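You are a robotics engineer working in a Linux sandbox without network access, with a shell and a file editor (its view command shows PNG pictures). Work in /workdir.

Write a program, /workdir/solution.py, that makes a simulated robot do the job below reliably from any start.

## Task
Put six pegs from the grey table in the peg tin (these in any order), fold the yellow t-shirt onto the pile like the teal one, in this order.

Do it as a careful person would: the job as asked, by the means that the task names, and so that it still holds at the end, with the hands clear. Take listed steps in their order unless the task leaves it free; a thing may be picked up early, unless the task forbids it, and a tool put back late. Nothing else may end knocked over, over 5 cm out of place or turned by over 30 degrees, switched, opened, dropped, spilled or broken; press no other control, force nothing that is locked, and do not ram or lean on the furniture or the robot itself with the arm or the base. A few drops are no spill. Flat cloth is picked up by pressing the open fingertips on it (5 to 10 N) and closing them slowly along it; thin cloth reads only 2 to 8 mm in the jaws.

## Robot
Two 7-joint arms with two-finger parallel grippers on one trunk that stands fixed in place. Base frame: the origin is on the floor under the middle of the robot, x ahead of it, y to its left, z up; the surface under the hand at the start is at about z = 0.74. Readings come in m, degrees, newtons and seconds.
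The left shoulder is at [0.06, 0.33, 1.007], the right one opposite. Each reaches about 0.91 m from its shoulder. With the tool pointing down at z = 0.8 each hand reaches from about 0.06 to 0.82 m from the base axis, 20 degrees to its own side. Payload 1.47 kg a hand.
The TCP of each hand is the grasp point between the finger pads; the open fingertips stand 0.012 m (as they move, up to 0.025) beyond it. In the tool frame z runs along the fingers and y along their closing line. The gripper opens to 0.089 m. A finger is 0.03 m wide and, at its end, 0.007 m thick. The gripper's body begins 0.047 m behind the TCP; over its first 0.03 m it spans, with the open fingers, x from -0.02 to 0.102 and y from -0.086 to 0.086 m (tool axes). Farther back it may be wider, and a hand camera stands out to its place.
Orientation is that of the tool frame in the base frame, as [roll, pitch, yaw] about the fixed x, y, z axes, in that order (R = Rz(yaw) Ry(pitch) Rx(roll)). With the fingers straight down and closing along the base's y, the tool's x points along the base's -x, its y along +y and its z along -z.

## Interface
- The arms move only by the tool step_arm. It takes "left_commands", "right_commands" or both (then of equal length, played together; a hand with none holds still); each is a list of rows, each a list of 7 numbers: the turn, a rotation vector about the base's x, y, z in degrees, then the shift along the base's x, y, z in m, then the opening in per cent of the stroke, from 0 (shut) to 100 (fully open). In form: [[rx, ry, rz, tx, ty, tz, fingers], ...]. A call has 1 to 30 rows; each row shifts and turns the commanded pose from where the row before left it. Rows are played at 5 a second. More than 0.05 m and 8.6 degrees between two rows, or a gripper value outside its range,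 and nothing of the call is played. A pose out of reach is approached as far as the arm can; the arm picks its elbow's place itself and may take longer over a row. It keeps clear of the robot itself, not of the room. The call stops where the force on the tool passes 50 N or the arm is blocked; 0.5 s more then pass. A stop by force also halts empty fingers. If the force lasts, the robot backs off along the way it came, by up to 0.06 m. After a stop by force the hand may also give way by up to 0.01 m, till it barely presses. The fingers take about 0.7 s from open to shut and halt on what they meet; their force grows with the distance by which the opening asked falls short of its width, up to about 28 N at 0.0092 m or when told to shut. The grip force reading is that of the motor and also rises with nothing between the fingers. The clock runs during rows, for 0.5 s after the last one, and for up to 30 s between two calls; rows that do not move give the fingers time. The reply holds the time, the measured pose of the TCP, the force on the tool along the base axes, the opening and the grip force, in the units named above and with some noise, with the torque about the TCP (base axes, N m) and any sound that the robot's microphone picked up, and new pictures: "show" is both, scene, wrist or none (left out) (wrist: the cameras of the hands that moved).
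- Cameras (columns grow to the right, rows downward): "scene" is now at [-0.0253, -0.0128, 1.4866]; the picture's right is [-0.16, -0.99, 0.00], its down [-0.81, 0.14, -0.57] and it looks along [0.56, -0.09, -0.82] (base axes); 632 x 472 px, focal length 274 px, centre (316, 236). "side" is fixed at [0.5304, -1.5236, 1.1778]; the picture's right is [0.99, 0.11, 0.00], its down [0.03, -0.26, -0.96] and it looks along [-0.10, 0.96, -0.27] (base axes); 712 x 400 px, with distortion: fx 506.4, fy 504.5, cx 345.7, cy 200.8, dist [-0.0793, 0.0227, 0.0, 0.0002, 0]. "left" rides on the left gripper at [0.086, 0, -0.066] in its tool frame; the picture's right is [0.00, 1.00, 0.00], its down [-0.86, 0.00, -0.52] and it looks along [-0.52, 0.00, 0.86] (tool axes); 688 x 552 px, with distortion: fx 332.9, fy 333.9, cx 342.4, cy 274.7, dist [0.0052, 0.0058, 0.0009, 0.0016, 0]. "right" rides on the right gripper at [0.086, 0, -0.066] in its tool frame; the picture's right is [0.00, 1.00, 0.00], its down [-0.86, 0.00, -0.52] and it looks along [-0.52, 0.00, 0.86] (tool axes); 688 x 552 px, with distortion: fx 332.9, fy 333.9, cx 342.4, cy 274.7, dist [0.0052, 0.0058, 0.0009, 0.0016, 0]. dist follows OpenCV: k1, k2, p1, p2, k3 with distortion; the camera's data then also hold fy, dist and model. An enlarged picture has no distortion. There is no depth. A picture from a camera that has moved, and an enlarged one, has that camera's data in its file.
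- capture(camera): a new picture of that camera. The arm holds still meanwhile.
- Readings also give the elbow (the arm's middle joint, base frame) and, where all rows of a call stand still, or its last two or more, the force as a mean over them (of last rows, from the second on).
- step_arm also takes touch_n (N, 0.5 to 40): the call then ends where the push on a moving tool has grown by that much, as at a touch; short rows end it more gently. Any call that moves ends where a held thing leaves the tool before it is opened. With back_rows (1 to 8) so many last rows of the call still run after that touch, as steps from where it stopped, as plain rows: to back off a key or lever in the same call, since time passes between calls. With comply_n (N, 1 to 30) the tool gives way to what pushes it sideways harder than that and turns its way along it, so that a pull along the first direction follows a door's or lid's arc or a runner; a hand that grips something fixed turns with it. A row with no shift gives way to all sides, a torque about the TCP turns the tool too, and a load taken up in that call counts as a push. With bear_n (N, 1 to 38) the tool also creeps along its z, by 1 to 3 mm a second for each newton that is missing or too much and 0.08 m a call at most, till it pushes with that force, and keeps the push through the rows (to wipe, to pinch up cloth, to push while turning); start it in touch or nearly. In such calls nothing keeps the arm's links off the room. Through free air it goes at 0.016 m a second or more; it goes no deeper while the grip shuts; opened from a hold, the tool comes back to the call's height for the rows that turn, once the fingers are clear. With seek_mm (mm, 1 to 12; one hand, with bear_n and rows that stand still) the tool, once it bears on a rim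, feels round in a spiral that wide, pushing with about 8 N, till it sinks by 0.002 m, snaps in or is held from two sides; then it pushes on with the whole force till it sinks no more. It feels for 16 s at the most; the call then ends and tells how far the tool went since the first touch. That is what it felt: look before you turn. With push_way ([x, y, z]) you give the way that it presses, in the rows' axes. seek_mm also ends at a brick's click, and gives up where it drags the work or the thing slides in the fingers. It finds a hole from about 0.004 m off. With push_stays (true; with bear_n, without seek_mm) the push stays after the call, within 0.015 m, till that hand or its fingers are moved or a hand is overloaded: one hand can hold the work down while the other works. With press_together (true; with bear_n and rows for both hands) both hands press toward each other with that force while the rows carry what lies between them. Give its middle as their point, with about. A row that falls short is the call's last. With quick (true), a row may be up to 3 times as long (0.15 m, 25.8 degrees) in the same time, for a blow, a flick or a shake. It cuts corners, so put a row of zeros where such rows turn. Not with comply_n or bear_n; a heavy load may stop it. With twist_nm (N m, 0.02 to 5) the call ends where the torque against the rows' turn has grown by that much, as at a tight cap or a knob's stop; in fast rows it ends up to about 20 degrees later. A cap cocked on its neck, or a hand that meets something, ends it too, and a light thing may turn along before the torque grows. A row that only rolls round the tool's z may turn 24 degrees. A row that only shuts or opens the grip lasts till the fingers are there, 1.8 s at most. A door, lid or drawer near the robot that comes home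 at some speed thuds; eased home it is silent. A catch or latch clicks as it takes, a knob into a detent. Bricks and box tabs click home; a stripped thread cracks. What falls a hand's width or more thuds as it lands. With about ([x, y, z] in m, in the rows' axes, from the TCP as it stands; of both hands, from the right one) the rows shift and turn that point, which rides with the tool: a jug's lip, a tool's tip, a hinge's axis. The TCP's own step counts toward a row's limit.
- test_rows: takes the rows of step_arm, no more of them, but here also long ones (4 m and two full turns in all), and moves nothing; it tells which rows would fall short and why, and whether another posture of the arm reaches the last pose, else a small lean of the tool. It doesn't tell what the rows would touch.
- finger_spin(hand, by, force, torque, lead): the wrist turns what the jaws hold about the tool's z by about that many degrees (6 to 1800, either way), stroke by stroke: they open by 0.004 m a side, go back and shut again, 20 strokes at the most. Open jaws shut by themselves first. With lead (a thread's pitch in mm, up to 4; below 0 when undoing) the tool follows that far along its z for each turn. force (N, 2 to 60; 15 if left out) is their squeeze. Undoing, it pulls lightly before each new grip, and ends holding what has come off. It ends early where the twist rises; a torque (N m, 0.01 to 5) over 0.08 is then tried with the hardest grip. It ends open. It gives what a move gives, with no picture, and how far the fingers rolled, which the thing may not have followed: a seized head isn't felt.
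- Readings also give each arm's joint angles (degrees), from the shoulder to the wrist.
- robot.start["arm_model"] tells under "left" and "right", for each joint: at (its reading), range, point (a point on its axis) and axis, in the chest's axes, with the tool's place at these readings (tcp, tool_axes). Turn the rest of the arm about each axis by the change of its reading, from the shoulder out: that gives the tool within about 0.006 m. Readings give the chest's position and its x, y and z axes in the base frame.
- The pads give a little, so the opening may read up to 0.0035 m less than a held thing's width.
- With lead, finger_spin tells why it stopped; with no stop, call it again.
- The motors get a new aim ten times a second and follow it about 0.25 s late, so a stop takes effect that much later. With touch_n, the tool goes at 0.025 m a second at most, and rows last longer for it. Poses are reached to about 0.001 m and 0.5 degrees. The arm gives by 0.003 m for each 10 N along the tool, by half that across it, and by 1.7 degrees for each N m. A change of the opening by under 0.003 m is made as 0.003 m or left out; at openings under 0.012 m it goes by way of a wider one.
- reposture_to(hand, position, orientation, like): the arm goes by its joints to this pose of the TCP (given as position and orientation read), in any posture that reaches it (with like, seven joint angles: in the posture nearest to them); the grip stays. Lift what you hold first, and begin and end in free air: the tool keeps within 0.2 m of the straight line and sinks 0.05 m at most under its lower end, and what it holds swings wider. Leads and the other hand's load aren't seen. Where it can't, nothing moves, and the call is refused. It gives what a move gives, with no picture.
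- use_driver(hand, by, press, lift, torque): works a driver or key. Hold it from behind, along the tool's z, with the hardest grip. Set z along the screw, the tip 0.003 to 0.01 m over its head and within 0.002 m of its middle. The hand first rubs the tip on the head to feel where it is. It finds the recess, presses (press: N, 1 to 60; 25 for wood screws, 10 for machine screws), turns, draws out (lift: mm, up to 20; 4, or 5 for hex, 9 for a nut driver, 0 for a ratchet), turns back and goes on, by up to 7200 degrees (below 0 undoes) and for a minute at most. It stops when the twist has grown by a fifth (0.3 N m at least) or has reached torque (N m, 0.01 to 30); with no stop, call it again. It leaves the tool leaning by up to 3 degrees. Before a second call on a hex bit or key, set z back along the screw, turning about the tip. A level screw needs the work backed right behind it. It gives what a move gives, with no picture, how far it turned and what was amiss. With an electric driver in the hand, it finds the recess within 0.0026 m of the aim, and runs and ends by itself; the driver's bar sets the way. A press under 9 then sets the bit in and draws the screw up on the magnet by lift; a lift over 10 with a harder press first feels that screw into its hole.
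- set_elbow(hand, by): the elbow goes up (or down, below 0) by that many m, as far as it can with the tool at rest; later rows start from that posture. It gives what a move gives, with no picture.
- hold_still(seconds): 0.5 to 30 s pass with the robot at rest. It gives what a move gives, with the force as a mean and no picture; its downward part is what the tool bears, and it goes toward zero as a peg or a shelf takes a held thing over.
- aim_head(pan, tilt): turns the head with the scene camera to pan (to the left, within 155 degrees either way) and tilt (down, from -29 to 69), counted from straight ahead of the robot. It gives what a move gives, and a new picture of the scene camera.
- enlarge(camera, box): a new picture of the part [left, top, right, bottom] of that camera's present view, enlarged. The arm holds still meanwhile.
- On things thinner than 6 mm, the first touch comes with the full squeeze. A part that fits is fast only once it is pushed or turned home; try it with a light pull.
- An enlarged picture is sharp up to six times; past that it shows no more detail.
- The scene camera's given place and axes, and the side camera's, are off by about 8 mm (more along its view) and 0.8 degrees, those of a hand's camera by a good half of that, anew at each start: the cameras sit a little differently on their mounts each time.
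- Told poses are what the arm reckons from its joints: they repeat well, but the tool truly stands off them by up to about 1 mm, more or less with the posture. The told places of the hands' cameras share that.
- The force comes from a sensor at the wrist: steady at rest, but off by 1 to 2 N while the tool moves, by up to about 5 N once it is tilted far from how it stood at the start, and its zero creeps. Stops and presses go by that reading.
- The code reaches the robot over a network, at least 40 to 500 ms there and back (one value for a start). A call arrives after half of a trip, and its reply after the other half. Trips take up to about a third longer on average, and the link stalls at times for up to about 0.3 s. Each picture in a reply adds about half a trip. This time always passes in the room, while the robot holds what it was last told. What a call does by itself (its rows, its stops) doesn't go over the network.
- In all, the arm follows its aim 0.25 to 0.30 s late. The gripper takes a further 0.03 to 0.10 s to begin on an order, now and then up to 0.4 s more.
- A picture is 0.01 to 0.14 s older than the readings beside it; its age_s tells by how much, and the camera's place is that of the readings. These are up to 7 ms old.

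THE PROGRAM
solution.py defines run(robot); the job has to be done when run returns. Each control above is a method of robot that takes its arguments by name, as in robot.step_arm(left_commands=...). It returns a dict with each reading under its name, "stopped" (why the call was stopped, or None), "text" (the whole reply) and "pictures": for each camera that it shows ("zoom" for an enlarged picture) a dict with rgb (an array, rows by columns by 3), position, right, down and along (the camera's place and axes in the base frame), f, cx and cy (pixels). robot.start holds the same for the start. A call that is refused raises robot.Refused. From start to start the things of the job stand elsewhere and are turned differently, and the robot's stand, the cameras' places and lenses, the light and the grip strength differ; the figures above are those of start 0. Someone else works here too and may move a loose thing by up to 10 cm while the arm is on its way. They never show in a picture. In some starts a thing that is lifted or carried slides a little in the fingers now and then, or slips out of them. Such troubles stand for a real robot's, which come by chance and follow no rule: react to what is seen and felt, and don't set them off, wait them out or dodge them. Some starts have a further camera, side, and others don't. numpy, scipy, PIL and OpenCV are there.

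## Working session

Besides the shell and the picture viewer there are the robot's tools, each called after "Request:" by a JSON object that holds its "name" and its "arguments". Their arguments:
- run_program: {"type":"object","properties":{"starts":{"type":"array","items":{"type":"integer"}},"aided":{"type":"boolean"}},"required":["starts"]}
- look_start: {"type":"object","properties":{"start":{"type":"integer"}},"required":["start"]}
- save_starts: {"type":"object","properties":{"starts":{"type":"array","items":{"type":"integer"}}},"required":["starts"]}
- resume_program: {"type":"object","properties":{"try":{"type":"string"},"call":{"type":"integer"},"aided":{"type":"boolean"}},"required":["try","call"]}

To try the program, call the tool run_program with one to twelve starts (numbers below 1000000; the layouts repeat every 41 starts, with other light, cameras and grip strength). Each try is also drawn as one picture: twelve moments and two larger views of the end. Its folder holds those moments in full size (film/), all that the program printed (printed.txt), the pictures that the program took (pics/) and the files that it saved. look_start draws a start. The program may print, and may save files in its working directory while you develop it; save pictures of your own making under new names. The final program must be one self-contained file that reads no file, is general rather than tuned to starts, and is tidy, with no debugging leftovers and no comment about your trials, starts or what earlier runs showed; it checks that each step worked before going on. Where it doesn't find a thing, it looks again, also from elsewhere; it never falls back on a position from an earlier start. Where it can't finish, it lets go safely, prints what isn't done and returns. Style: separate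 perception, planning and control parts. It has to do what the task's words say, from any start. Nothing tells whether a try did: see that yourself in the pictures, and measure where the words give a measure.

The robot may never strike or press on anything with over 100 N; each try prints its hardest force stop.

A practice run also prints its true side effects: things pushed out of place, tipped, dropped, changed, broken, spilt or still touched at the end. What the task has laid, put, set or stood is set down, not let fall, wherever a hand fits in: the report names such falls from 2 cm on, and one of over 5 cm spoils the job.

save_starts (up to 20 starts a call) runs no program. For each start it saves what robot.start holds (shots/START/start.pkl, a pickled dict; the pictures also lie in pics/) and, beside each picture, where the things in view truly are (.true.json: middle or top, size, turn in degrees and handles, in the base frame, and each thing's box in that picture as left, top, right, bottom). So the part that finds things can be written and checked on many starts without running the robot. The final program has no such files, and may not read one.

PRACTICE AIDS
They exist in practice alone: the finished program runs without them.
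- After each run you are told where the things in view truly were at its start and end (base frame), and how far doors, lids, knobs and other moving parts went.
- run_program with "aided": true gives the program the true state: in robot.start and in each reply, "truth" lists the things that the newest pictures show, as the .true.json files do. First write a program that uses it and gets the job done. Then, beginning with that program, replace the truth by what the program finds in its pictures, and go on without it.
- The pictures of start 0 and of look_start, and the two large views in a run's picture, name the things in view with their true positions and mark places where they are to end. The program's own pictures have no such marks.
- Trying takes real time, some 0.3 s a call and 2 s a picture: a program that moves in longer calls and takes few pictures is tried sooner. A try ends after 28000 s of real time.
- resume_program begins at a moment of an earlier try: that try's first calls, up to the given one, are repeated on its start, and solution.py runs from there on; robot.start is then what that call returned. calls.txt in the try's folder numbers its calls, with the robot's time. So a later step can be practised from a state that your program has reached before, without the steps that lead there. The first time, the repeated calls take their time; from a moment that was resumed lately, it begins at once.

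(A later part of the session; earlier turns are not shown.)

```bash
cd /workdir/dev; cat parts/1_percb.py
```

```text
def ramp(value, low, high):
    return np.clip((value - low) / (high - low), 0, 1)


def is_yellow(plan):
    """Yellow cloth; brown floor has much the same hue, but is darker."""
    hue = (plan.yellow > 0.55) & (plan.red < 0.29 * plan.yellow + 0.02)
    return hue & (plan.light > 0.3 * np.percentile(plan.light[hue], 97)) if hue.any() else hue


def is_teal(plan):
    return (plan.red < -0.45) & (plan.yellow > -0.28)


def is_red(plan):
    return (plan.red > 0.75) & (plan.red > 0.9 * plan.yellow)


def is_grey(plan):
    """The table, which looks bluish where it lies in the dark."""
    return plan.seen & (plan.red > -0.45) & (plan.red < 0.12) & (np.abs(plan.yellow) < 0.25)


def woodiness(plan, shirt):
    """Wood is warmer than the table nearby; on and beside the shirt it also has to be redder than the cloth."""
    grey, reach = np.float32(is_grey(plan) * plan.light), 0.02 / plan.cell
    weight = cv2.GaussianBlur(grey, (0, 0), reach) + 0.5
    red, yellow = (tint - cv2.GaussianBlur(np.float32(grey * tint), (0, 0), reach) / weight
                   for tint in (plan.red, plan.yellow))
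    warm = ramp(red, 0.07, 0.15) * ramp(yellow, 0.08, 0.18) * ramp(plan.red, 0.75, 0.55)
    redder = ramp(plan.red / np.maximum(plan.yellow, 0.05), 0.25, 0.33)
    by_shirt = Box(shirt.at(SHIRT_LENGTH / 2), shirt.angle, SHIRT_LENGTH, SLEEVE_SPAN).distance(plan.xy) < 0.03
    return cv2.morphologyEx(np.float32(warm * np.where(by_shirt, redder, 1)), cv2.MORPH_CLOSE, np.ones((3, 3)))


def brightest_patch(plan, mask, least_area):
    """The brightest large patch of a mask with its holes filled, or None."""
    mask = cv2.morphologyEx(np.uint8(mask), cv2.MORPH_OPEN, np.ones((3, 3)))
    outlines = cv2.findContours(mask, cv2.RETR_EXTERNAL, cv2.CHAIN_APPROX_SIMPLE)[0]
    patches = [cv2.drawContours(np.zeros_like(mask), [outline], 0, 1, cv2.FILLED) > 0
               for outline in outlines if cv2.contourArea(outline) * plan.cell ** 2 > least_area]
    return max(patches, key=lambda patch: plan.light[patch].mean(), default=None)


def bounding_box(points, about=0.0):
    """The smallest rectangle round points, turned by less than 45 degrees from a direction."""
    angle = about + wrap(cv2.minAreaRect(np.float32(points))[2] - about, 90)
    return box_along(points, angle)


def box_along(points, angle):
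    frame = Frame(np.zeros(2), angle)
    local = frame.local(points)
    low, high = np.percentile(local, [0.1, 99.9], axis=0)
    return Box(frame.at(*(low + high) / 2), angle, *(high - low))


def find_pegs(view, window, shirt):
    """The pegs that lie in a window, on the table or on cloth."""
    plan = Plan(view, window, PEG_WIDTH / 2 + 0.001, 0.002)
    wood = np.where(plan.seen, woodiness(plan, shirt), 0.6).astype(np.float32)
    steps = np.arange(-38, 39) * plan.cell
    around = np.dstack(np.meshgrid(steps, steps, indexing="ij"))
    angles = np.arange(0, 180, 7.5)
    scores = []
    for angle in angles:
        along, across = np.moveaxis(np.abs(Frame(np.zeros(2), angle).local(around)), -1, 0)
        body = (along < 0.044) & (across < 0.005)
        flanks = (along < 0.044) & (across > 0.012) & (across < 0.018)
        ends = (along > 0.057) & (along < 0.073) & (across < 0.007)
        kernel = body / body.sum() - 0.8 * flanks / flanks.sum() - ends / ends.sum()
        scores.append(cv2.filter2D(wood, -1, np.float32(kernel), borderType=cv2.BORDER_REPLICATE))
    best, turn = np.max(scores, axis=0), angles[np.argmax(scores, axis=0)]
    pegs = []
    while best.max() > 0.5:
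        row, column = np.unravel_index(best.argmax(), best.shape)
        near = np.s_[max(row - 40, 0):row + 41, max(column - 40, 0):column + 41]
        peg = Box(plan.xy[row, column], window.angle + turn[row, column], PEG_LENGTH, PEG_WIDTH)
        best[near][peg.distance(plan.xy[near]) < 0.004] = 0
        for _ in range(2):
            peg = centre_peg(peg, plan.xy[near], wood[near])
        if is_peg(peg, plan, wood, near) and all(norm(peg.origin - other.origin) > 0.012 for other in pegs):
            pegs.append(peg)
    return pegs


def is_peg(peg, plan, wood, near):
    """A peg is light wood all through and ends on table, cloth or tin, unlike floor boards or the table's edge."""
    light = plan.light[near] + 15
    distance = peg.distance(plan.xy[near])
    body, ring = distance < -0.003, (distance > 0.005) & (distance < 0.016)
    if not body.any() or not plan.seen[near][body].all() or wood[near][body].mean() < 0.75:
        return False
    tint, shine = np.median(plan.red[near][body]), np.median(light[body])
    grey = is_grey(plan)[near] & (plan.red[near] < 0.45 * tint) & (light > 0.35 * shine) & (light < 1.4 * shine)
    support = grey | (is_yellow(plan)[near] & (light < 2.5 * shine)) | is_red(plan)[near] | is_teal(plan)[near]
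    u, v = np.moveaxis(peg.local(plan.xy[near]), -1, 0)
    ends = [(way * u > 0.057) & (way * u < 0.078) & (np.abs(v) < 0.005) for way in (1, -1)]
    clear = max(support[end].mean() if end.any() else 0 for end in ends)
    return tint > 0.12 and support[ring].mean() > 0.5 and clear > 0.8


def centre_peg(peg, xy, wood):
    inside = (peg.distance(xy) < 0.004) & (wood > 0.3)
    if inside.sum() < 20:
        return peg
    centre = np.average(xy[inside], axis=0, weights=wood[inside])
    axis = np.linalg.eigh(np.cov(xy[inside].T, aweights=wood[inside]))[1][:, 1]
    return replace(peg, origin=centre, angle=heading(axis))


def footprint(view, window, colour, levels, least_area, cell=0.002):
    """The points covered by an upright thing: those that show its colour at its foot and at its top."""
    plans = [Plan(view, window, z, cell) for z in levels]
    patches = [brightest_patch(plan, colour(plan), least_area) for plan in plans]
    if any(patch is None for patch in patches):
        return None
    common = np.all(patches, axis=0)
    if common.sum() * cell ** 2 < least_area:
        return None
    rim = cv2.dilate(np.uint8(common), np.ones((5, 5))) > 0
    whole = all(plan.seen[rim].all() for plan in plans) and rim.sum() == rim[1:-1, 1:-1].sum()
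    return plans[0].xy[common] if whole else None


def find_tin(view, window):
    points = footprint(view, window, is_red, (0.01, TIN_HEIGHT), 0.01)
    tin = points is not None and bounding_box(points)
    return tin if tin and 0.12 < tin.size.min() and tin.size.max() < 0.195 else None


def find_pile(view, window):
    """The teal shirt on top of the pile; u points to its collar."""
    points = footprint(view, window, is_teal, (PILE_HEIGHT - 0.014, PILE_HEIGHT - 0.006), 0.025, 0.001)
    pile = points is not None and square_up(points, bounding_box(points, window.angle), (0.1, 0.7))
    return pile if pile and 0.18 < pile.length < 0.27 and 0.15 < pile.width < 0.22 else None


def fit_line(u, v):
    """Slope and offset of a line through points, heedless of a few that stray."""
    return least_squares(lambda line: np.polyval(line, u) - v, [0, np.median(v)], loss="cauchy", f_scale=0.002).x


def side_lines(points, box, span):
    """The right and left edges of a patch, over a span of the box's length, as lines v = a u + b."""
    u, v = box.local(points).T
    stations = (np.linspace(*span, 20) - 0.5) * box.length
    slices = [(station, v[np.abs(u - station) < 0.002]) for station in stations]
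    edges = np.array([(station, cut.min(), cut.max()) for station, cut in slices if len(cut)])
    return [fit_line(edges[:, 0], edges[:, side]) for side in (1, 2)]


def square_up(points, box, span):
    """The box round points that runs along their two straight sides."""
    right, left = side_lines(points, box, span)
    return box_along(points, box.angle + np.degrees(np.arctan((right[0] + left[0]) / 2)))


def find_cloth(view, window, level=0.004, cell=0.001):
    """The points covered by the yellow shirt, if all of it is in view."""
    return footprint(view, window, is_yellow, (level,), 0.02, cell)


def find_shirt(view, window):
    """The frame at the middle of the spread shirt's hem; u points to its collar."""
    points = find_cloth(view, window)
    if points is None:
        return None
    box = square_up(points, box_along(points, window.angle), BODY)
    right, left = side_lines(points, box, BODY)
    if not (0.29 < left[1] - right[1] < 0.38 and 0.38 < box.length < 0.52):
        return None
    return Frame(box.at(hem_of(points, box), (left[1] + right[1]) / 2), box.angle)


def hem_of(points, box):
    """How far along a box the near edge of a patch lies."""
    u, v = box.local(points).T
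    return float(np.median([u[np.abs(v - line) < 0.003].min() for line in np.linspace(-0.06, 0.06, 7)]))


def lies_by_cloth(view, peg):
    return bool(is_yellow(Plan(view, replace(peg, length=0.04, width=0.06), 0.003)).mean() > 0.15)


def tin_is_at(view, tin):
    """Whether the red in a close view fills the tin's rim and stays inside it."""
    plan = Plan(view, replace(tin, length=0.35, width=0.35), TIN_HEIGHT, 0.002)
    distance = tin.distance(plan.xy)[is_red(plan)]
    return np.sum(distance < 0) * plan.cell ** 2 > 0.005 and np.sum(distance > 0.012) * plan.cell ** 2 < 0.0008


def find_packet(view, window):
    """The folded yellow shirt on the pile."""
    points = footprint(view, window, is_yellow, (PILE_HEIGHT + 0.012, PILE_HEIGHT + 0.02), 0.02, 0.001)
    return None if points is None else square_up(points, box_along(points, window.angle), (0.1, 0.7))


def shirt_by_side(points, near, side, half_width):
    """The frame of a partly folded shirt, from its hem and the side that was left alone."""
    edge = side_lines(points, box_along(points, near.angle), BODY)[side > 0]
    box = box_along(points, near.angle + np.degrees(np.arctan(edge[0])))
    edge = side_lines(points, box, BODY)[side > 0]
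    return Frame(box.at(hem_of(points, box), edge[1] - side * half_width), box.angle)


def overhang(points, line, side):
    """How far cloth stands out to one side of a fold line."""
    return float(np.percentile(side * line.local(points)[:, 1], 99.9))


def pile_under(packet, laid, pile):
    """Where the hidden pile is now, from how the shirt has moved since it was laid on it."""
    carried = packet.moved(*laid.local(pile.origin), pile.angle - laid.angle)
    return replace(pile, origin=carried.origin - CREEP * (carried.origin - pile.origin), angle=carried.angle)


def lies_neatly(packet, pile):
    return np.abs(np.abs(pile.local(packet.corners)) - np.array(PILE_SIZE) / 2).max() < 0.025


def strip_frame(points, near):
    """The frame of a shirt with both sides folded under."""
    span = (0.1, 0.8)
    box = square_up(points, box_along(points, near.angle), span)
    right, left = side_lines(points, box, span)
    return Frame(box.at(hem_of(points, box), (left[1] + right[1]) / 2), box.angle)
```

```bash
cd /workdir/dev; cat parts/2_plan.py
```

```text
# ------------------------------------------------------------------ planning

UP = np.array([0.0, 0.0, 1.0])
DOWN = Rotation.from_euler("x", 180, degrees=True)
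MOST_STRETCH, EASY_STRETCH, LEAST_STRETCH = 0.645, 0.63, 0.15
MOST_TWIST = 150.0  # of the hand against the way from its shoulder
HALF_FINGER = 0.0135
RELEASE_OPENING = 0.022
TRAVEL_HEIGHT, CARRY_HEIGHT = 0.16, 0.075


def tilt(lean):
    return Rotation.from_rotvec([lean[1], -lean[0], 0.0], degrees=True)


@dataclass(frozen=True)
class Pose:
    """Where the fingertips are.

    z counts from the table, yaw is the way to the hand's camera, and lean is the way and the angle by which
    the tips lead the wrist. With no opening the fingers stay as they are.
    """
    xy: np.ndarray
    z: float
    yaw: float
    lean: tuple = (0.0, 0.0)
    opening: float = None

    @classmethod
    def of(cls, tips, rotation, near_yaw):
        along = rotation.apply(UP)
        lean = unit(heading(along)) * np.degrees(np.arctan2(norm(along[:2]), -along[2]))
        yaw = heading((tilt(lean).inv() * rotation).apply([1, 0, 0]))
        return cls(tips[:2], tips[2] - TABLE, near_yaw + wrap(yaw - near_yaw), lean)

    @property
    def rotation(self):
        return tilt(self.lean) * Rotation.from_euler("z", self.yaw, degrees=True) * DOWN

    @property
    def along(self):
        return tilt(self.lean).apply(-UP)

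    @property
    def tips(self):
        return np.array([*self.xy, TABLE + self.z])

    @property
    def turns(self):
        return np.array([self.yaw, *self.lean])

    def raised(self, by):
        return replace(self, z=self.z + by)

    def drawn_back(self, by):
        return replace(self, xy=self.xy - by * self.along[:2], z=self.z - by * self.along[2])

    def opened(self, opening):
        return replace(self, opening=opening)

    def toward(self, goal, share):
        yaw, *lean = self.turns + share * (goal.turns - self.turns)
        return Pose(self.xy + share * (goal.xy - self.xy), self.z + share * (goal.z - self.z), yaw, lean, goal.opening)


def bearing(hand, xy):
    return heading(xy - SHOULDER[hand][:2])


def nearest_yaw(hand, xy, yaw):
    return bearing(hand, xy) + wrap(yaw - bearing(hand, xy))


def stretch(hand, tips, along):
    """The distance from shoulder to wrist; the wrist stands 0.076 beside the tool's axis, toward the shoulder."""
    flange = tips - 0.2715 * along - SHOULDER[hand]
    lengthwise = np.sum(flange * along, axis=-1)
    return np.hypot(lengthwise, np.sqrt(np.maximum(np.sum(flange ** 2, axis=-1) - lengthwise ** 2, 0)) - 0.076)


def reaches(hand, pose, most=MOST_STRETCH):
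    return LEAST_STRETCH < stretch(hand, pose.tips, pose.along) < most


def within_reach(hand, pose):
    """The pose, leant away from the shoulder as far as it takes to reach it with ease."""
    way = unit(bearing(hand, pose.xy))
    poses = [replace(pose, lean=pose.lean + way * angle) for angle in range(0, 60, 2)]
    return min(poses, key=lambda pose: max(stretch(hand, pose.tips, pose.along), EASY_STRETCH))


def above(hand, pose, height):
    return pose if pose.z >= height else within_reach(hand, replace(pose, z=height))


def corner_drop(lean):
    """How much lower than its middle the corner of a leaning fingertip is."""
    return HALF_FINGER * abs(np.sin(np.radians(lean)))


def rest_pose(hand):
    """Beside the work, out of the head camera's way."""
    return Pose(np.array([0.3, 0.55 * SIDE[hand]]), 0.28, -60 * SIDE[hand])


def view_pose(hand, xy, distance, twist=0.0, least_lean=0):
    """A pose from which the hand's camera has a place in view, clear of the fingers."""
    way = bearing(hand, xy)
    for angle in range(least_lean, 60, 2):
        aim = Pose(xy, 0.0, way + twist, unit(way) * angle)
        pose = Pose.of(aim.tips + aim.rotation.apply([0.4 * distance - 0.05, 0, -distance]), aim.rotation, aim.yaw)
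        if reaches(hand, pose, EASY_STRETCH - 0.01):
            break
    return pose


def clearance(pose, obstacles):
    """The room between the hand's lower part and some (box, height) obstacles."""
    back = np.arange(0, 0.09, 0.006)
    half_width = pose.opening / 2 + np.interp(back, (0, 0.03, 0.04, 0.05, 0.07), (0.007, 0.012, 0.018, 0.028, 0.05))
    half_depth = np.where(back < 0.07, HALF_FINGER, 0.02)
    points = pose.tips + pose.rotation.apply(np.vstack([np.column_stack([x * half_depth, y * half_width, -back])
                                                        for x, y in product((-1, 0, 1), (-1, 1))]))
    return min((np.maximum(box.distance(points[:, :2]), points[:, 2] - TABLE - height).min()
                for box, height in obstacles), default=1.0)


def peg_pose(hand, peg, slope, obstacles=(), floor=0.0, shifts=(0.0,), openings=(0.036, 0.026), skew=0):
    """The best way to have a peg between the fingers, leaning along it by about slope; (cost, pose) or None.

    Fingers that come down askew turn the peg as they shut.
    """
    options = []
    for end, angle, shift, opening in product((0, 180), range(-15, 46, 5), shifts, openings):
        yaw = peg.angle + end + skew
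        xy = peg.origin + unit(yaw - skew) * shift + unit(yaw) * 0.008 * np.sin(np.radians(2 * angle))
        pose = Pose(xy, floor + 0.0025 + corner_drop(angle), nearest_yaw(hand, xy, yaw), unit(yaw) * angle, opening)
        twist = abs(pose.yaw - bearing(hand, xy))
        if twist < MOST_TWIST and reaches(hand, pose):
            cost = (abs(angle - slope) / 15) ** 2 + twist / 200 + 30 * abs(shift) + 0.7 * (opening != openings[0])
            cost += 400 * max(0.008 - clearance(pose, obstacles), 0) + 0.5 * (not reaches(hand, pose, EASY_STRETCH))
            options.append((cost, pose))
    return min(options, key=lambda option: option[0], default=None)


def grasp_pose(hand, peg, slope, obstacles, floor=0.0):
    """The best grasp of a peg, askew if no square one is within reach and clear; (cost, pose) or None."""
    shifts = (0.0, 0.01, -0.01, 0.02, -0.02)
    options = [peg_pose(hand, peg, slope, obstacles, floor, shifts)]
    if not options[0] or options[0][0] > 5:
        askew = [peg_pose(hand, peg, slope, obstacles, floor, shifts, (0.04 + abs(skew) / 2000,), skew)
                 for skew in (25, -25, 45, -45)]
        options += [(cost + 3, pose) for cost, pose in filter(None, askew)]
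    return min(filter(None, options), key=lambda option: option[0], default=None)


def slope_of(pose):
    return float(np.dot(pose.lean, unit(pose.yaw)))


def tin_pose(tin, number, slope):
    """The pose that lays the n-th peg in the tin, near its middle, since the fingers' links need room at the rim."""
    radial = bearing("left", tin.origin)
    inside = replace(tin, length=tin.length - 0.008, width=tin.width - 0.008)
    walls = [(inside.moved(*(way * inside.size)), TIN_HEIGHT) for way in np.array([(1, 0), (-1, 0), (0, 1), (0, -1)])]
    lane = (0.024, -0.024, 0.0, 0.012, -0.012, 0.0)[number % PEG_COUNT]
    options = []
    for angle, nearer, share in product((radial + wrap(tin.angle - radial, 90), radial), (0.0, 0.01, 0.018), (1.0, 0.5, 0.0)):
        peg = Box(Frame(tin.origin, angle).at(-nearer, share * lane), angle, PEG_LENGTH, PEG_WIDTH)
        option = peg_pose("left", peg, slope, walls, 0.004, openings=(RELEASE_OPENING,))
        if option and inside.distance(peg.corners).max() < -0.003:
            options.append((option[0] + 40 * nearer + 1 - share, option[1]))
    require(options, "the tin is out of reach")
    return min(options, key=lambda option: option[0])[1]


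def place_between_hands(shirt, slopes, obstacles):
    """A free place beside the shirt where the right hand can leave a peg for the left one."""
    options = []
    for u, v, side in product((0.07, 0.12, 0.17), (0.235, 0.28, 0.33), (1, -1)):
        xy = shirt.at(u, side * v)
        for angle in (bearing("left", xy), bearing("right", xy), shirt.angle):
            peg = Box(xy, angle, PEG_LENGTH, PEG_WIDTH)
            room = min(box.distance(peg.at(np.linspace(-0.05, 0.05, 5))).min() for box, _ in obstacles)
            ways = [peg_pose(hand, peg, slopes[hand]) for hand in HANDS]
            if room > 0.04 and all(ways):
                options.append((sum(cost + stretch(hand, pose.tips, pose.along) for hand, (cost, pose) in zip(HANDS, ways)), peg))
    require(options, "there is no free place that both hands reach")
    return min(options, key=lambda option: option[0])[1]


HEM_PINCH, WAIST_PINCH, SHOULDER_PINCH = 0.035, 0.205, 0.39  # from the hem
TAPER = 1.1  # of each side fold toward the shoulders, which spread again while the shirt hangs
PINCH_SPAN = 0.12  # between the hands at the waist

# Paths of the pinched line in a side fold, as (outward shift, height). The shirt is peeled up inward till
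# its side hangs free; as the line sinks and goes back out, the side is drawn in under the shirt.
PEEL_PATHS = {
    "hem": ((-0.025, 0.035), (-0.1, 0.1), (-0.105, 0.105), (-0.105, 0.105), (-0.082, 0.08)),
    "shoulder": ((-0.025, 0.035), (-0.1, 0.1), (-0.159, 0.165), (-0.123, 0.125), (-0.082, 0.08)),
}
SIDE_FOLD_SPEEDS = (0.22, 0.22, 0.22, 0.15, 0.15, 0.125, 0.125, 0.1)

# The path on which the doubled shirt is laid, as (distance from the pile's near edge, height over the pile).
LAY_PATH = ((0.255, 0.26), (0.25, 0.215), (0.17, 0.14), (0.08, 0.06), (0.04, 0.022), (0.023, 0.014))
LAY_SPEEDS = (0.15, 0.18, 0.18, 0.125, 0.1)
LAY_REACH = 0.845  # of the left hand, from its shoulder


def fold_line(shirt, side):
    return shirt.moved(v=side * FOLDED_WIDTH / 2, turn=-side * TAPER)


def side_fold_route(line, side, drag, end, way, lean):
    """The poses of the hand at one end of a side fold's line, from the pinch on."""
    path = ((0.0, 0.003), *PEEL_PATHS[end], (0.3 * drag - 0.045, 0.042), (0.7 * drag - 0.022, 0.019), (drag - 0.01, 0.009))
    pinch = line.moved(HEM_PINCH if end == "hem" else SHOULDER_PINCH)
    offset = unit(way) * 0.006 * np.sin(np.radians(2 * lean))
    return [Pose(pinch.at(0, side * shift) + offset, z + corner_drop(lean), way, unit(way) * lean) for shift, z in path]


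def side_folds(line, side, drag):
    """Ways of folding one side under along a line, as routes for both hands, the most upright first.

    The hand at the shoulder leans for reach, the one at the hem to make room for the other arm.
    """
    options = []
    for far, near in (HANDS, HANDS[::-1]):
        ways = {far: bearing(far, line.at(SHOULDER_PINCH)), near: np.clip(bearing(near, line.at(HEM_PINCH)), -55, 55)}
        choices = {}
        for hand, end in ((far, "shoulder"), (near, "hem")):
            choices[hand] = []
            for lean, share in product(range(0, 46, 5), (0.0, 0.5, 1.0)):
                way = line.angle + share * (ways[hand] - line.angle)
                route = side_fold_route(line, side, drag, end, way, lean)
                if all(reaches(hand, pose, MOST_STRETCH - 0.004) for pose in route) and (end == "shoulder" or share == (lean > 0)):
                    choices[hand].append((lean + abs(way - line.angle) / 3, route))
        for cost, route in choices[near][::2] if choices[far] else ():
            far_cost, far_route = min(choices[far], key=lambda choice: choice[0])
            options.append((cost + 2 * far_cost, {near: route, far: far_route}))
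    return [routes for _, routes in sorted(options, key=lambda option: option[0])]


def lay_points(pile, u):
    """Where the hands are when the doubled shirt hangs at a distance from the pile's near edge."""
    return {hand: pile.at(u - PILE_SIZE[0] / 2, SIDE[hand] * PINCH_SPAN / 2) for hand in HANDS}


def half_fold(strip, pile, spread):
    """Routes that pinch the strip's waist, lift it double and lay it on the pile; the wrists lean apart by spread."""
    routes = {}
    for hand in HANDS:
        last = lay_points(pile, LAY_PATH[-1][0])[hand]
        excess = max(SIDE[hand] * (pile.angle - bearing(hand, last)) + 90 - MOST_TWIST, 0)
        yaw = strip.angle + SIDE[hand] * (90 - excess / 2)
        pinch = Pose(strip.at(WAIST_PINCH, SIDE[hand] * PINCH_SPAN / 2), 0.005, yaw, -unit(yaw) * spread)
        route = [pinch, pinch.raised(0.04), replace(pinch, xy=pinch.xy + 0.1 * strip.ahead, z=0.26)]
        route.append(replace(route[-1], z=PILE_HEIGHT + LAY_PATH[0][1]))
        for u, z in LAY_PATH:
            route.append(Pose(lay_points(pile, u)[hand], PILE_HEIGHT + 0.002 + z, pile.angle + SIDE[hand] * (90 - excess),
                              -SIDE[hand] * pile.left * spread))
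        routes[hand] = [pinch] + [within_reach(hand, pose) for pose in route[1:]]
    return routes


def lay_reach(pile, places):
    """How far the left hand has to reach to lay the shirt on the pile, were the pile at these places."""
    return np.linalg.norm(places + lay_points(pile, LAY_PATH[0][0])["left"] - pile.origin - SHOULDER["left"][:2], axis=-1)


PUSH_DEPTHS = {0: 0.108, 90: 0.089, 180: 0.118, -90: 0.089}  # from the pile's middle to the face behind each way
PUSH_RUN_UP = 0.028
LADEN_LEAN = 13


def pusher_tilt(facing, ahead, aside):
    return tilt(unit(facing + 90) * aside) * tilt(unit(facing) * ahead)


@dataclass(frozen=True)
class Push:
    """A straight push on a face of the pile with the edges of both fingers, leaning toward the face and along it."""
    hand: str
    contact: np.ndarray
    shift: np.ndarray
    facing: float
    ahead: float
    aside: float
    opening: float

    def pose(self, share, gap=0.0):
        """The pose after a share of the push; the hand's camera trails where the wrist can turn that far."""
        ahead, aside = np.radians([self.ahead, self.aside])
        back = HALF_FINGER + gap + 0.018 * max(-np.tan(ahead), 0)
        xy = Frame(self.contact + share * self.shift, self.facing).at(-back, 0.012 * np.tan(aside))
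        z = 0.0015 + corner_drop(self.ahead) + (self.opening / 2 + 0.007) * abs(np.sin(aside))
        z -= 0.011 * np.cos(ahead) * (self.opening / STROKE) ** 3  # wide open fingers are shorter
        trails = abs(wrap(self.facing - bearing(self.hand, self.contact))) > 50
        yaw = nearest_yaw(self.hand, self.contact, self.facing + 180 * trails)
        rotation = pusher_tilt(self.facing, self.ahead, self.aside) * Rotation.from_euler("z", yaw, degrees=True) * DOWN
        return Pose.of(np.array([*xy, TABLE + z]), rotation, yaw).opened(self.opening)


def push_costs(hand, starts, shifts, facing, depth, leans, keep_clear):
    """The cost of each of some pushes on one face with each lean, and the reach or room that it leaves to spare."""
    slants = np.arctan2(*Frame(np.zeros(2), facing).local(shifts).T[::-1])
    tips = starts + Frame(np.zeros(2), facing).at(np.full_like(slants, -depth - HALF_FINGER), -depth * np.tan(slants))
    alongs = np.array([pusher_tilt(facing, *lean).apply(-UP) for lean in leans])
    spare = np.inf
    for xy in (tips - PUSH_RUN_UP * unit(facing), tips + shifts):
        distance = stretch(hand, np.insert(xy, 2, TABLE + 0.01, axis=1)[:, None], alongs)
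        spare = np.minimum(spare, np.minimum(distance - 0.2, MOST_STRETCH - 0.008 * (leans[:, 0] < 0) - distance))
        spare = np.minimum(spare, np.linalg.norm(xy - SHOULDER[OTHER[hand]][:2], axis=1)[:, None] - 0.265)
        if keep_clear:
            spare = np.minimum(spare, keep_clear.distance(xy)[:, None] - 0.045)
    effort = 1 + np.abs(leans[:, 0] - 10) / 40 + np.abs(leans[:, 1]) / 12 + 4 * slants[:, None] ** 2
    return 0.12 + 0.04 * (hand == "left") + np.linalg.norm(shifts, axis=1)[:, None] * effort, spare


def push_graph(pile, places, laden, keep_clear=None, barred=()):
    """The cost of the best push from each place to each other one (0 for none), and how those from the first place go.

    With a shirt on the pile the fingers lean forward, so that only their tips touch, but not so far that these
    ride up on the lowest shirt. Barred are pushes from the first place for which the hand found no way.
    """
    shifts = places - places[:, None]
    lengths, ways = np.linalg.norm(shifts, axis=-1), np.degrees(np.arctan2(shifts[..., 1], shifts[..., 0]))
    aheads = (LADEN_LEAN,) if laden else (-20, -10, 0, 10)
    leans = np.array(list(product(aheads, (0, 5, -5, 10, -10, 20, -20, 30, -30, 40, -40))))
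    costs, firsts = np.full_like(lengths, np.inf), {}
    for hand, (face, depth) in product(HANDS, PUSH_DEPTHS.items()):
        facing = pile.angle + face
        straight = (np.abs(wrap(ways - facing)) < (33 if face % 180 else 22)) & (lengths > 0.004)
        straight[0] &= not any(push.hand == hand and abs(wrap(push.facing - facing)) < 45 for push in barred)
        rows, columns = np.nonzero(straight)
        cost, spare = push_costs(hand, places[rows], shifts[rows, columns], facing, depth, leans, keep_clear)
        cost += 0.4 * ((spare < 0.02) & (rows[:, None] > 0))  # later pushes start only about where they are planned to
        cost[spare < 0.006] = np.inf
        better = cost.min(axis=1) < costs[rows, columns]
        costs[rows[better], columns[better]] = cost.min(axis=1)[better]
        firsts.update({columns[i]: (hand, face, *leans[cost[i].argmin()]) for i in np.flatnonzero(better & (rows == 0))})
    return np.where(np.isfinite(costs), costs, 0), firsts


def plan_push(pile, places, penalties, angle, laden, keep_clear, barred):
    """The first push on the cheapest way that takes the pile by some of the places to one with a low penalty.

    The fingers are turned a little toward the angle that the pile is to keep.
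    """
    places = np.vstack([pile.origin, places])
    costs, firsts = push_graph(pile, places, laden, keep_clear, barred)
    totals, previous = dijkstra(costs, indices=0, return_predecessors=True)
    step = 1 + np.argmin(totals[1:] + penalties)
    if not np.isfinite(totals[step] + penalties[step - 1]):
        return None
    while previous[step]:
        step = previous[step]
    hand, face, ahead, aside = firsts[step]
    shift, facing, depth = places[step] - pile.origin, pile.angle + face, PUSH_DEPTHS[face]
    offset = -depth * np.tan(np.radians(heading(shift) - facing))
    room = PILE_SIZE[int(face % 180 == 0)] - 2 * abs(offset) - 0.036
    level = (0.004 if laden else 0.01) / max(abs(np.sin(np.radians(aside))), 0.01) - 0.007
    opening = np.clip(min(level, room), 0.013, 0.078 if laden else STROKE)
    longest = 0.07 if opening < 0.04 else 0.15 if abs(offset) > 0.025 else 0.25
    return Push(hand, Frame(pile.origin, facing).at(-depth, offset), shift * min(1, longest / norm(shift)),
                facing + np.clip(wrap(angle - pile.angle), -5, 5), ahead, aside, opening)


def pile_places(pile, home, strip):
    """Places for the pile's middle on the bare table between the strip and the pile's own place."""
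    corners = strip.local(pile.corners) - strip.local(pile.origin)
    nearest, leftmost = -0.015 - corners[:, 0].min(), -FOLDED_WIDTH / 2 - 0.025 - corners[:, 1].max()
    u, v = strip.local(home.origin)
    grid = np.meshgrid(np.arange(nearest, u + 0.04, 0.02), np.arange(leftmost, v - 0.07, -0.02))
    return strip.at(*grid).reshape(-1, 2)


def fetching_push(home, strip, pile, barred):
    """The next push that brings the pile toward a place that both hands reach and that it can be pushed back from."""
    places = pile_places(pile, home, strip)
    reach = lay_reach(pile, places)
    enough = max(reach.min() + 0.005, LAY_REACH)
    if lay_reach(pile, pile.origin) < enough + 0.02:
        return None
    way_back = dijkstra(push_graph(pile, np.vstack([home.origin, places]), True)[0].T, indices=0)[1:]
    penalties = np.where(reach < enough, np.minimum(1.5 * way_back, 10), np.inf)
    cloth = Box(strip.at(SHIRT_LENGTH / 2), strip.angle, SHIRT_LENGTH, FOLDED_WIDTH)
    return plan_push(pile, places, penalties, home.angle, False, cloth, barred)


def returning_push(home, strip, laden, pile, barred):
    """The next push that takes the pile toward its own place."""
    miss = norm(pile.origin - home.origin)
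    if miss < 0.012:
        return None
    near_home = home.at(*np.meshgrid(*[(0, -0.008, 0.008, -0.016, 0.016)] * 2)).reshape(-1, 2)
    places = np.vstack([near_home, pile_places(pile, home, strip)])
    misses = np.linalg.norm(places - home.origin, axis=1)
    return plan_push(pile, places, np.where(misses < miss - 0.006, 12 * misses, np.inf), home.angle, laden, None, barred)


def laying_place(pile, home):
    """Where on the pile to lay the shirt, so that it is in the middle once the pile has slid home."""
    return pile.moved(*np.clip(-CREEP * pile.local(home.origin), (-0.009, -0.013), (0.009, 0.013)))
```

```bash
cd /workdir/dev; cat parts/3_ctrl.py
```

```text
# ------------------------------------------------------------------- control

class Arms:
    """Moves the hands through poses and keeps the robot's last reply."""

    def __init__(self, robot):
        self.robot, self.state = robot, robot.start
        self.asked = {hand: self.opening(hand) for hand in HANDS}

    def opening(self, hand):
        return self.state[f"{hand}_opening"]

    def pose(self, hand):
        rotation = Rotation.from_euler("xyz", self.state[f"{hand}_orientation"], degrees=True)
        tips = self.state[f"{hand}_position"] + rotation.apply(TIP * UP)
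        twist = SIDE[hand] * self.state[f"{hand}_joint angles"][6]
        return Pose.of(tips, rotation, bearing(hand, tips[:2]) + twist)

    def rows(self, routes, speed, turn=8):
        """The rows that take each hand through its poses; the hands pass their n-th poses together."""
        last = {hand: self.pose(hand) for hand in routes}
        asked, rows = dict(self.asked), {hand: [] for hand in routes}
        for goals, step in zip(zip(*routes.values()), cycle(np.atleast_1d(speed) / 5)):
            legs = [(hand, last[hand], goal) for hand, goal in zip(routes, goals)]
            count = max(int(max(norm(goal.tips - start.tips) / step, norm(goal.turns - start.turns) / turn) + 0.999)
                        for _, start, goal in legs) or 1
            for (hand, start, goal), row in product(legs, range(1, count + 1)):
                before, after = last[hand], start.toward(goal, row / count)
                asked[hand] = asked[hand] if goal.opening is None else goal.opening
                rows[hand].append([*(after.rotation * before.rotation.inv()).as_rotvec(degrees=True),
                                   *(after.drawn_back(TIP).tips - before.drawn_back(TIP).tips), asked[hand]])
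                last[hand] = after
        return rows

    @staticmethod
    def commands(rows):
        """Rows whose last number is an opening in metres, as the robot takes them."""
        return {f"{hand}_commands": [[*map(float, row[:6]), float(np.clip(100 * row[6] / STROKE, 0, 100))] for row in own]
                for hand, own in rows.items()}

    def play(self, rows, **guards):
        """Play rows and tell whether they ran to their end."""
        for first in range(0, len(next(iter(rows.values()))), 30):
            part = {hand: own[first:first + 30] for hand, own in rows.items()}
            self.asked.update({hand: own[-1][6] for hand, own in part.items()})
            self.state = self.robot.step_arm(**self.commands(part), **guards)
            if self.state["stopped"]:
                return False
        return True

    def move(self, routes, speed=0.22):
        """Go through poses at a speed, or at one speed for each of them."""
        require(self.play(self.rows(routes, speed)), f"the arm was stopped ({self.state['stopped']})")

    def feel(self, routes, force):
        """Go slowly through poses, but stop at a touch."""
        self.play(self.rows(routes, 0.025), touch_n=force)

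    def glide(self, hand, goal, height):
        """Go up, straight across and down to a pose."""
        ends = [above(hand, pose, height) for pose in (self.pose(hand), goal)]
        self.move({hand: [*ends, goal]})

    def travel(self, hand, goal, elbow_out=0):
        """Go to a pose by the joints, high over the table, to arrive with every joint far from its ends."""
        start, end = (above(hand, pose, TRAVEL_HEIGHT) for pose in (self.pose(hand), goal))
        if not self.is_at(hand, start):
            self.move({hand: [start]})
        way = bearing(hand, end.xy)
        joints = [-SIDE[hand] * way - elbow_out, 20, elbow_out, 100, 0, 60, SIDE[hand] * wrap(end.yaw - way)]
        try:
            self.state = self.robot.reposture_to(
                hand=hand, position=end.drawn_back(TIP).tips.tolist(),
                orientation=end.rotation.as_euler("xyz", degrees=True).tolist(), like=list(map(float, joints)))
        except self.robot.Refused:
            self.move({hand: [end]})
        require(not self.state["stopped"], f"the arm was stopped ({self.state['stopped']})")
        if not self.is_at(hand, goal) or goal.opening not in (None, self.asked[hand]):
            self.move({hand: [goal]})

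    def is_at(self, hand, goal):
        here = self.pose(hand)
        return norm(here.tips - goal.tips) < 0.008 and (here.rotation * goal.rotation.inv()).magnitude() < 0.07

    def can_follow(self, routes):
        return "fall short" not in self.robot.test_rows(**self.commands(self.rows(routes, 0.5, 30)))["text"]

    def rest(self, hands=HANDS):
        """Take hands out of the way, the one that is farther out first."""
        for hand in sorted(hands, key=lambda hand: -self.pose(hand).xy[0]):
            if not self.is_at(hand, rest_pose(hand)):
                self.travel(hand, rest_pose(hand))

    def fingers(self, hand, opening):
        self.play({hand: [[0.0] * 6 + [opening]] * 2})

    def picture(self, hand):
        self.state = self.robot.hold_still(seconds=0.5)
        return self.robot.capture(camera=hand)["pictures"][hand]

    def pinch(self, poses, opening):
        """Press the open fingertips on cloth and shut them slowly along it."""
        for force in (8, 10, 10):
            self.move({hand: [within_reach(hand, pose.raised(0.03)).opened(opening), pose.raised(0.009), pose]
                       for hand, pose in poses.items()}, (0.2, 0.1, 0.05))
            require(all(self.is_at(hand, pose) for hand, pose in poses.items()), "the hands did not get to the shirt")
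            shares = (1, 1, 0.75, 0.5, 0.25, 0, 0, 0)
            rows = [[0, 0, 0, 0.0002 * (-1) ** row, 0, 0, share * opening] for row, share in enumerate(shares)]
            self.play(dict.fromkeys(poses, rows), bear_n=force)
            poses = {hand: pose for hand, pose in poses.items() if not self.holds_cloth(hand)}
            if not poses:
                return
        raise Trouble("the shirt could not be pinched")

    def holds_cloth(self, hand):
        return self.asked[hand] == 0 and self.opening(hand) > 0.0015

    def release_cloth(self, poses, away):
        """Open the fingers a little and draw them off the cloth."""
        self.move({hand: [pose.raised(0.001).opened(0.027), pose.raised(0.002), pose.raised(0.003),
                          within_reach(hand, replace(pose, xy=pose.xy + away, z=pose.z + 0.04))]
                   for hand, pose in poses.items()})

    def let_go(self):
        """Set down whatever is held and take the hands out of the way."""
        holding = {hand: self.pose(hand) for hand in HANDS if self.asked[hand] == 0}
        if holding:
            self.feel({hand: [replace(pose, z=0.012 + corner_drop(norm(pose.lean)))] for hand, pose in holding.items()}, 4)
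            self.release_cloth({hand: self.pose(hand) for hand in holding}, 0)
        self.rest()
```

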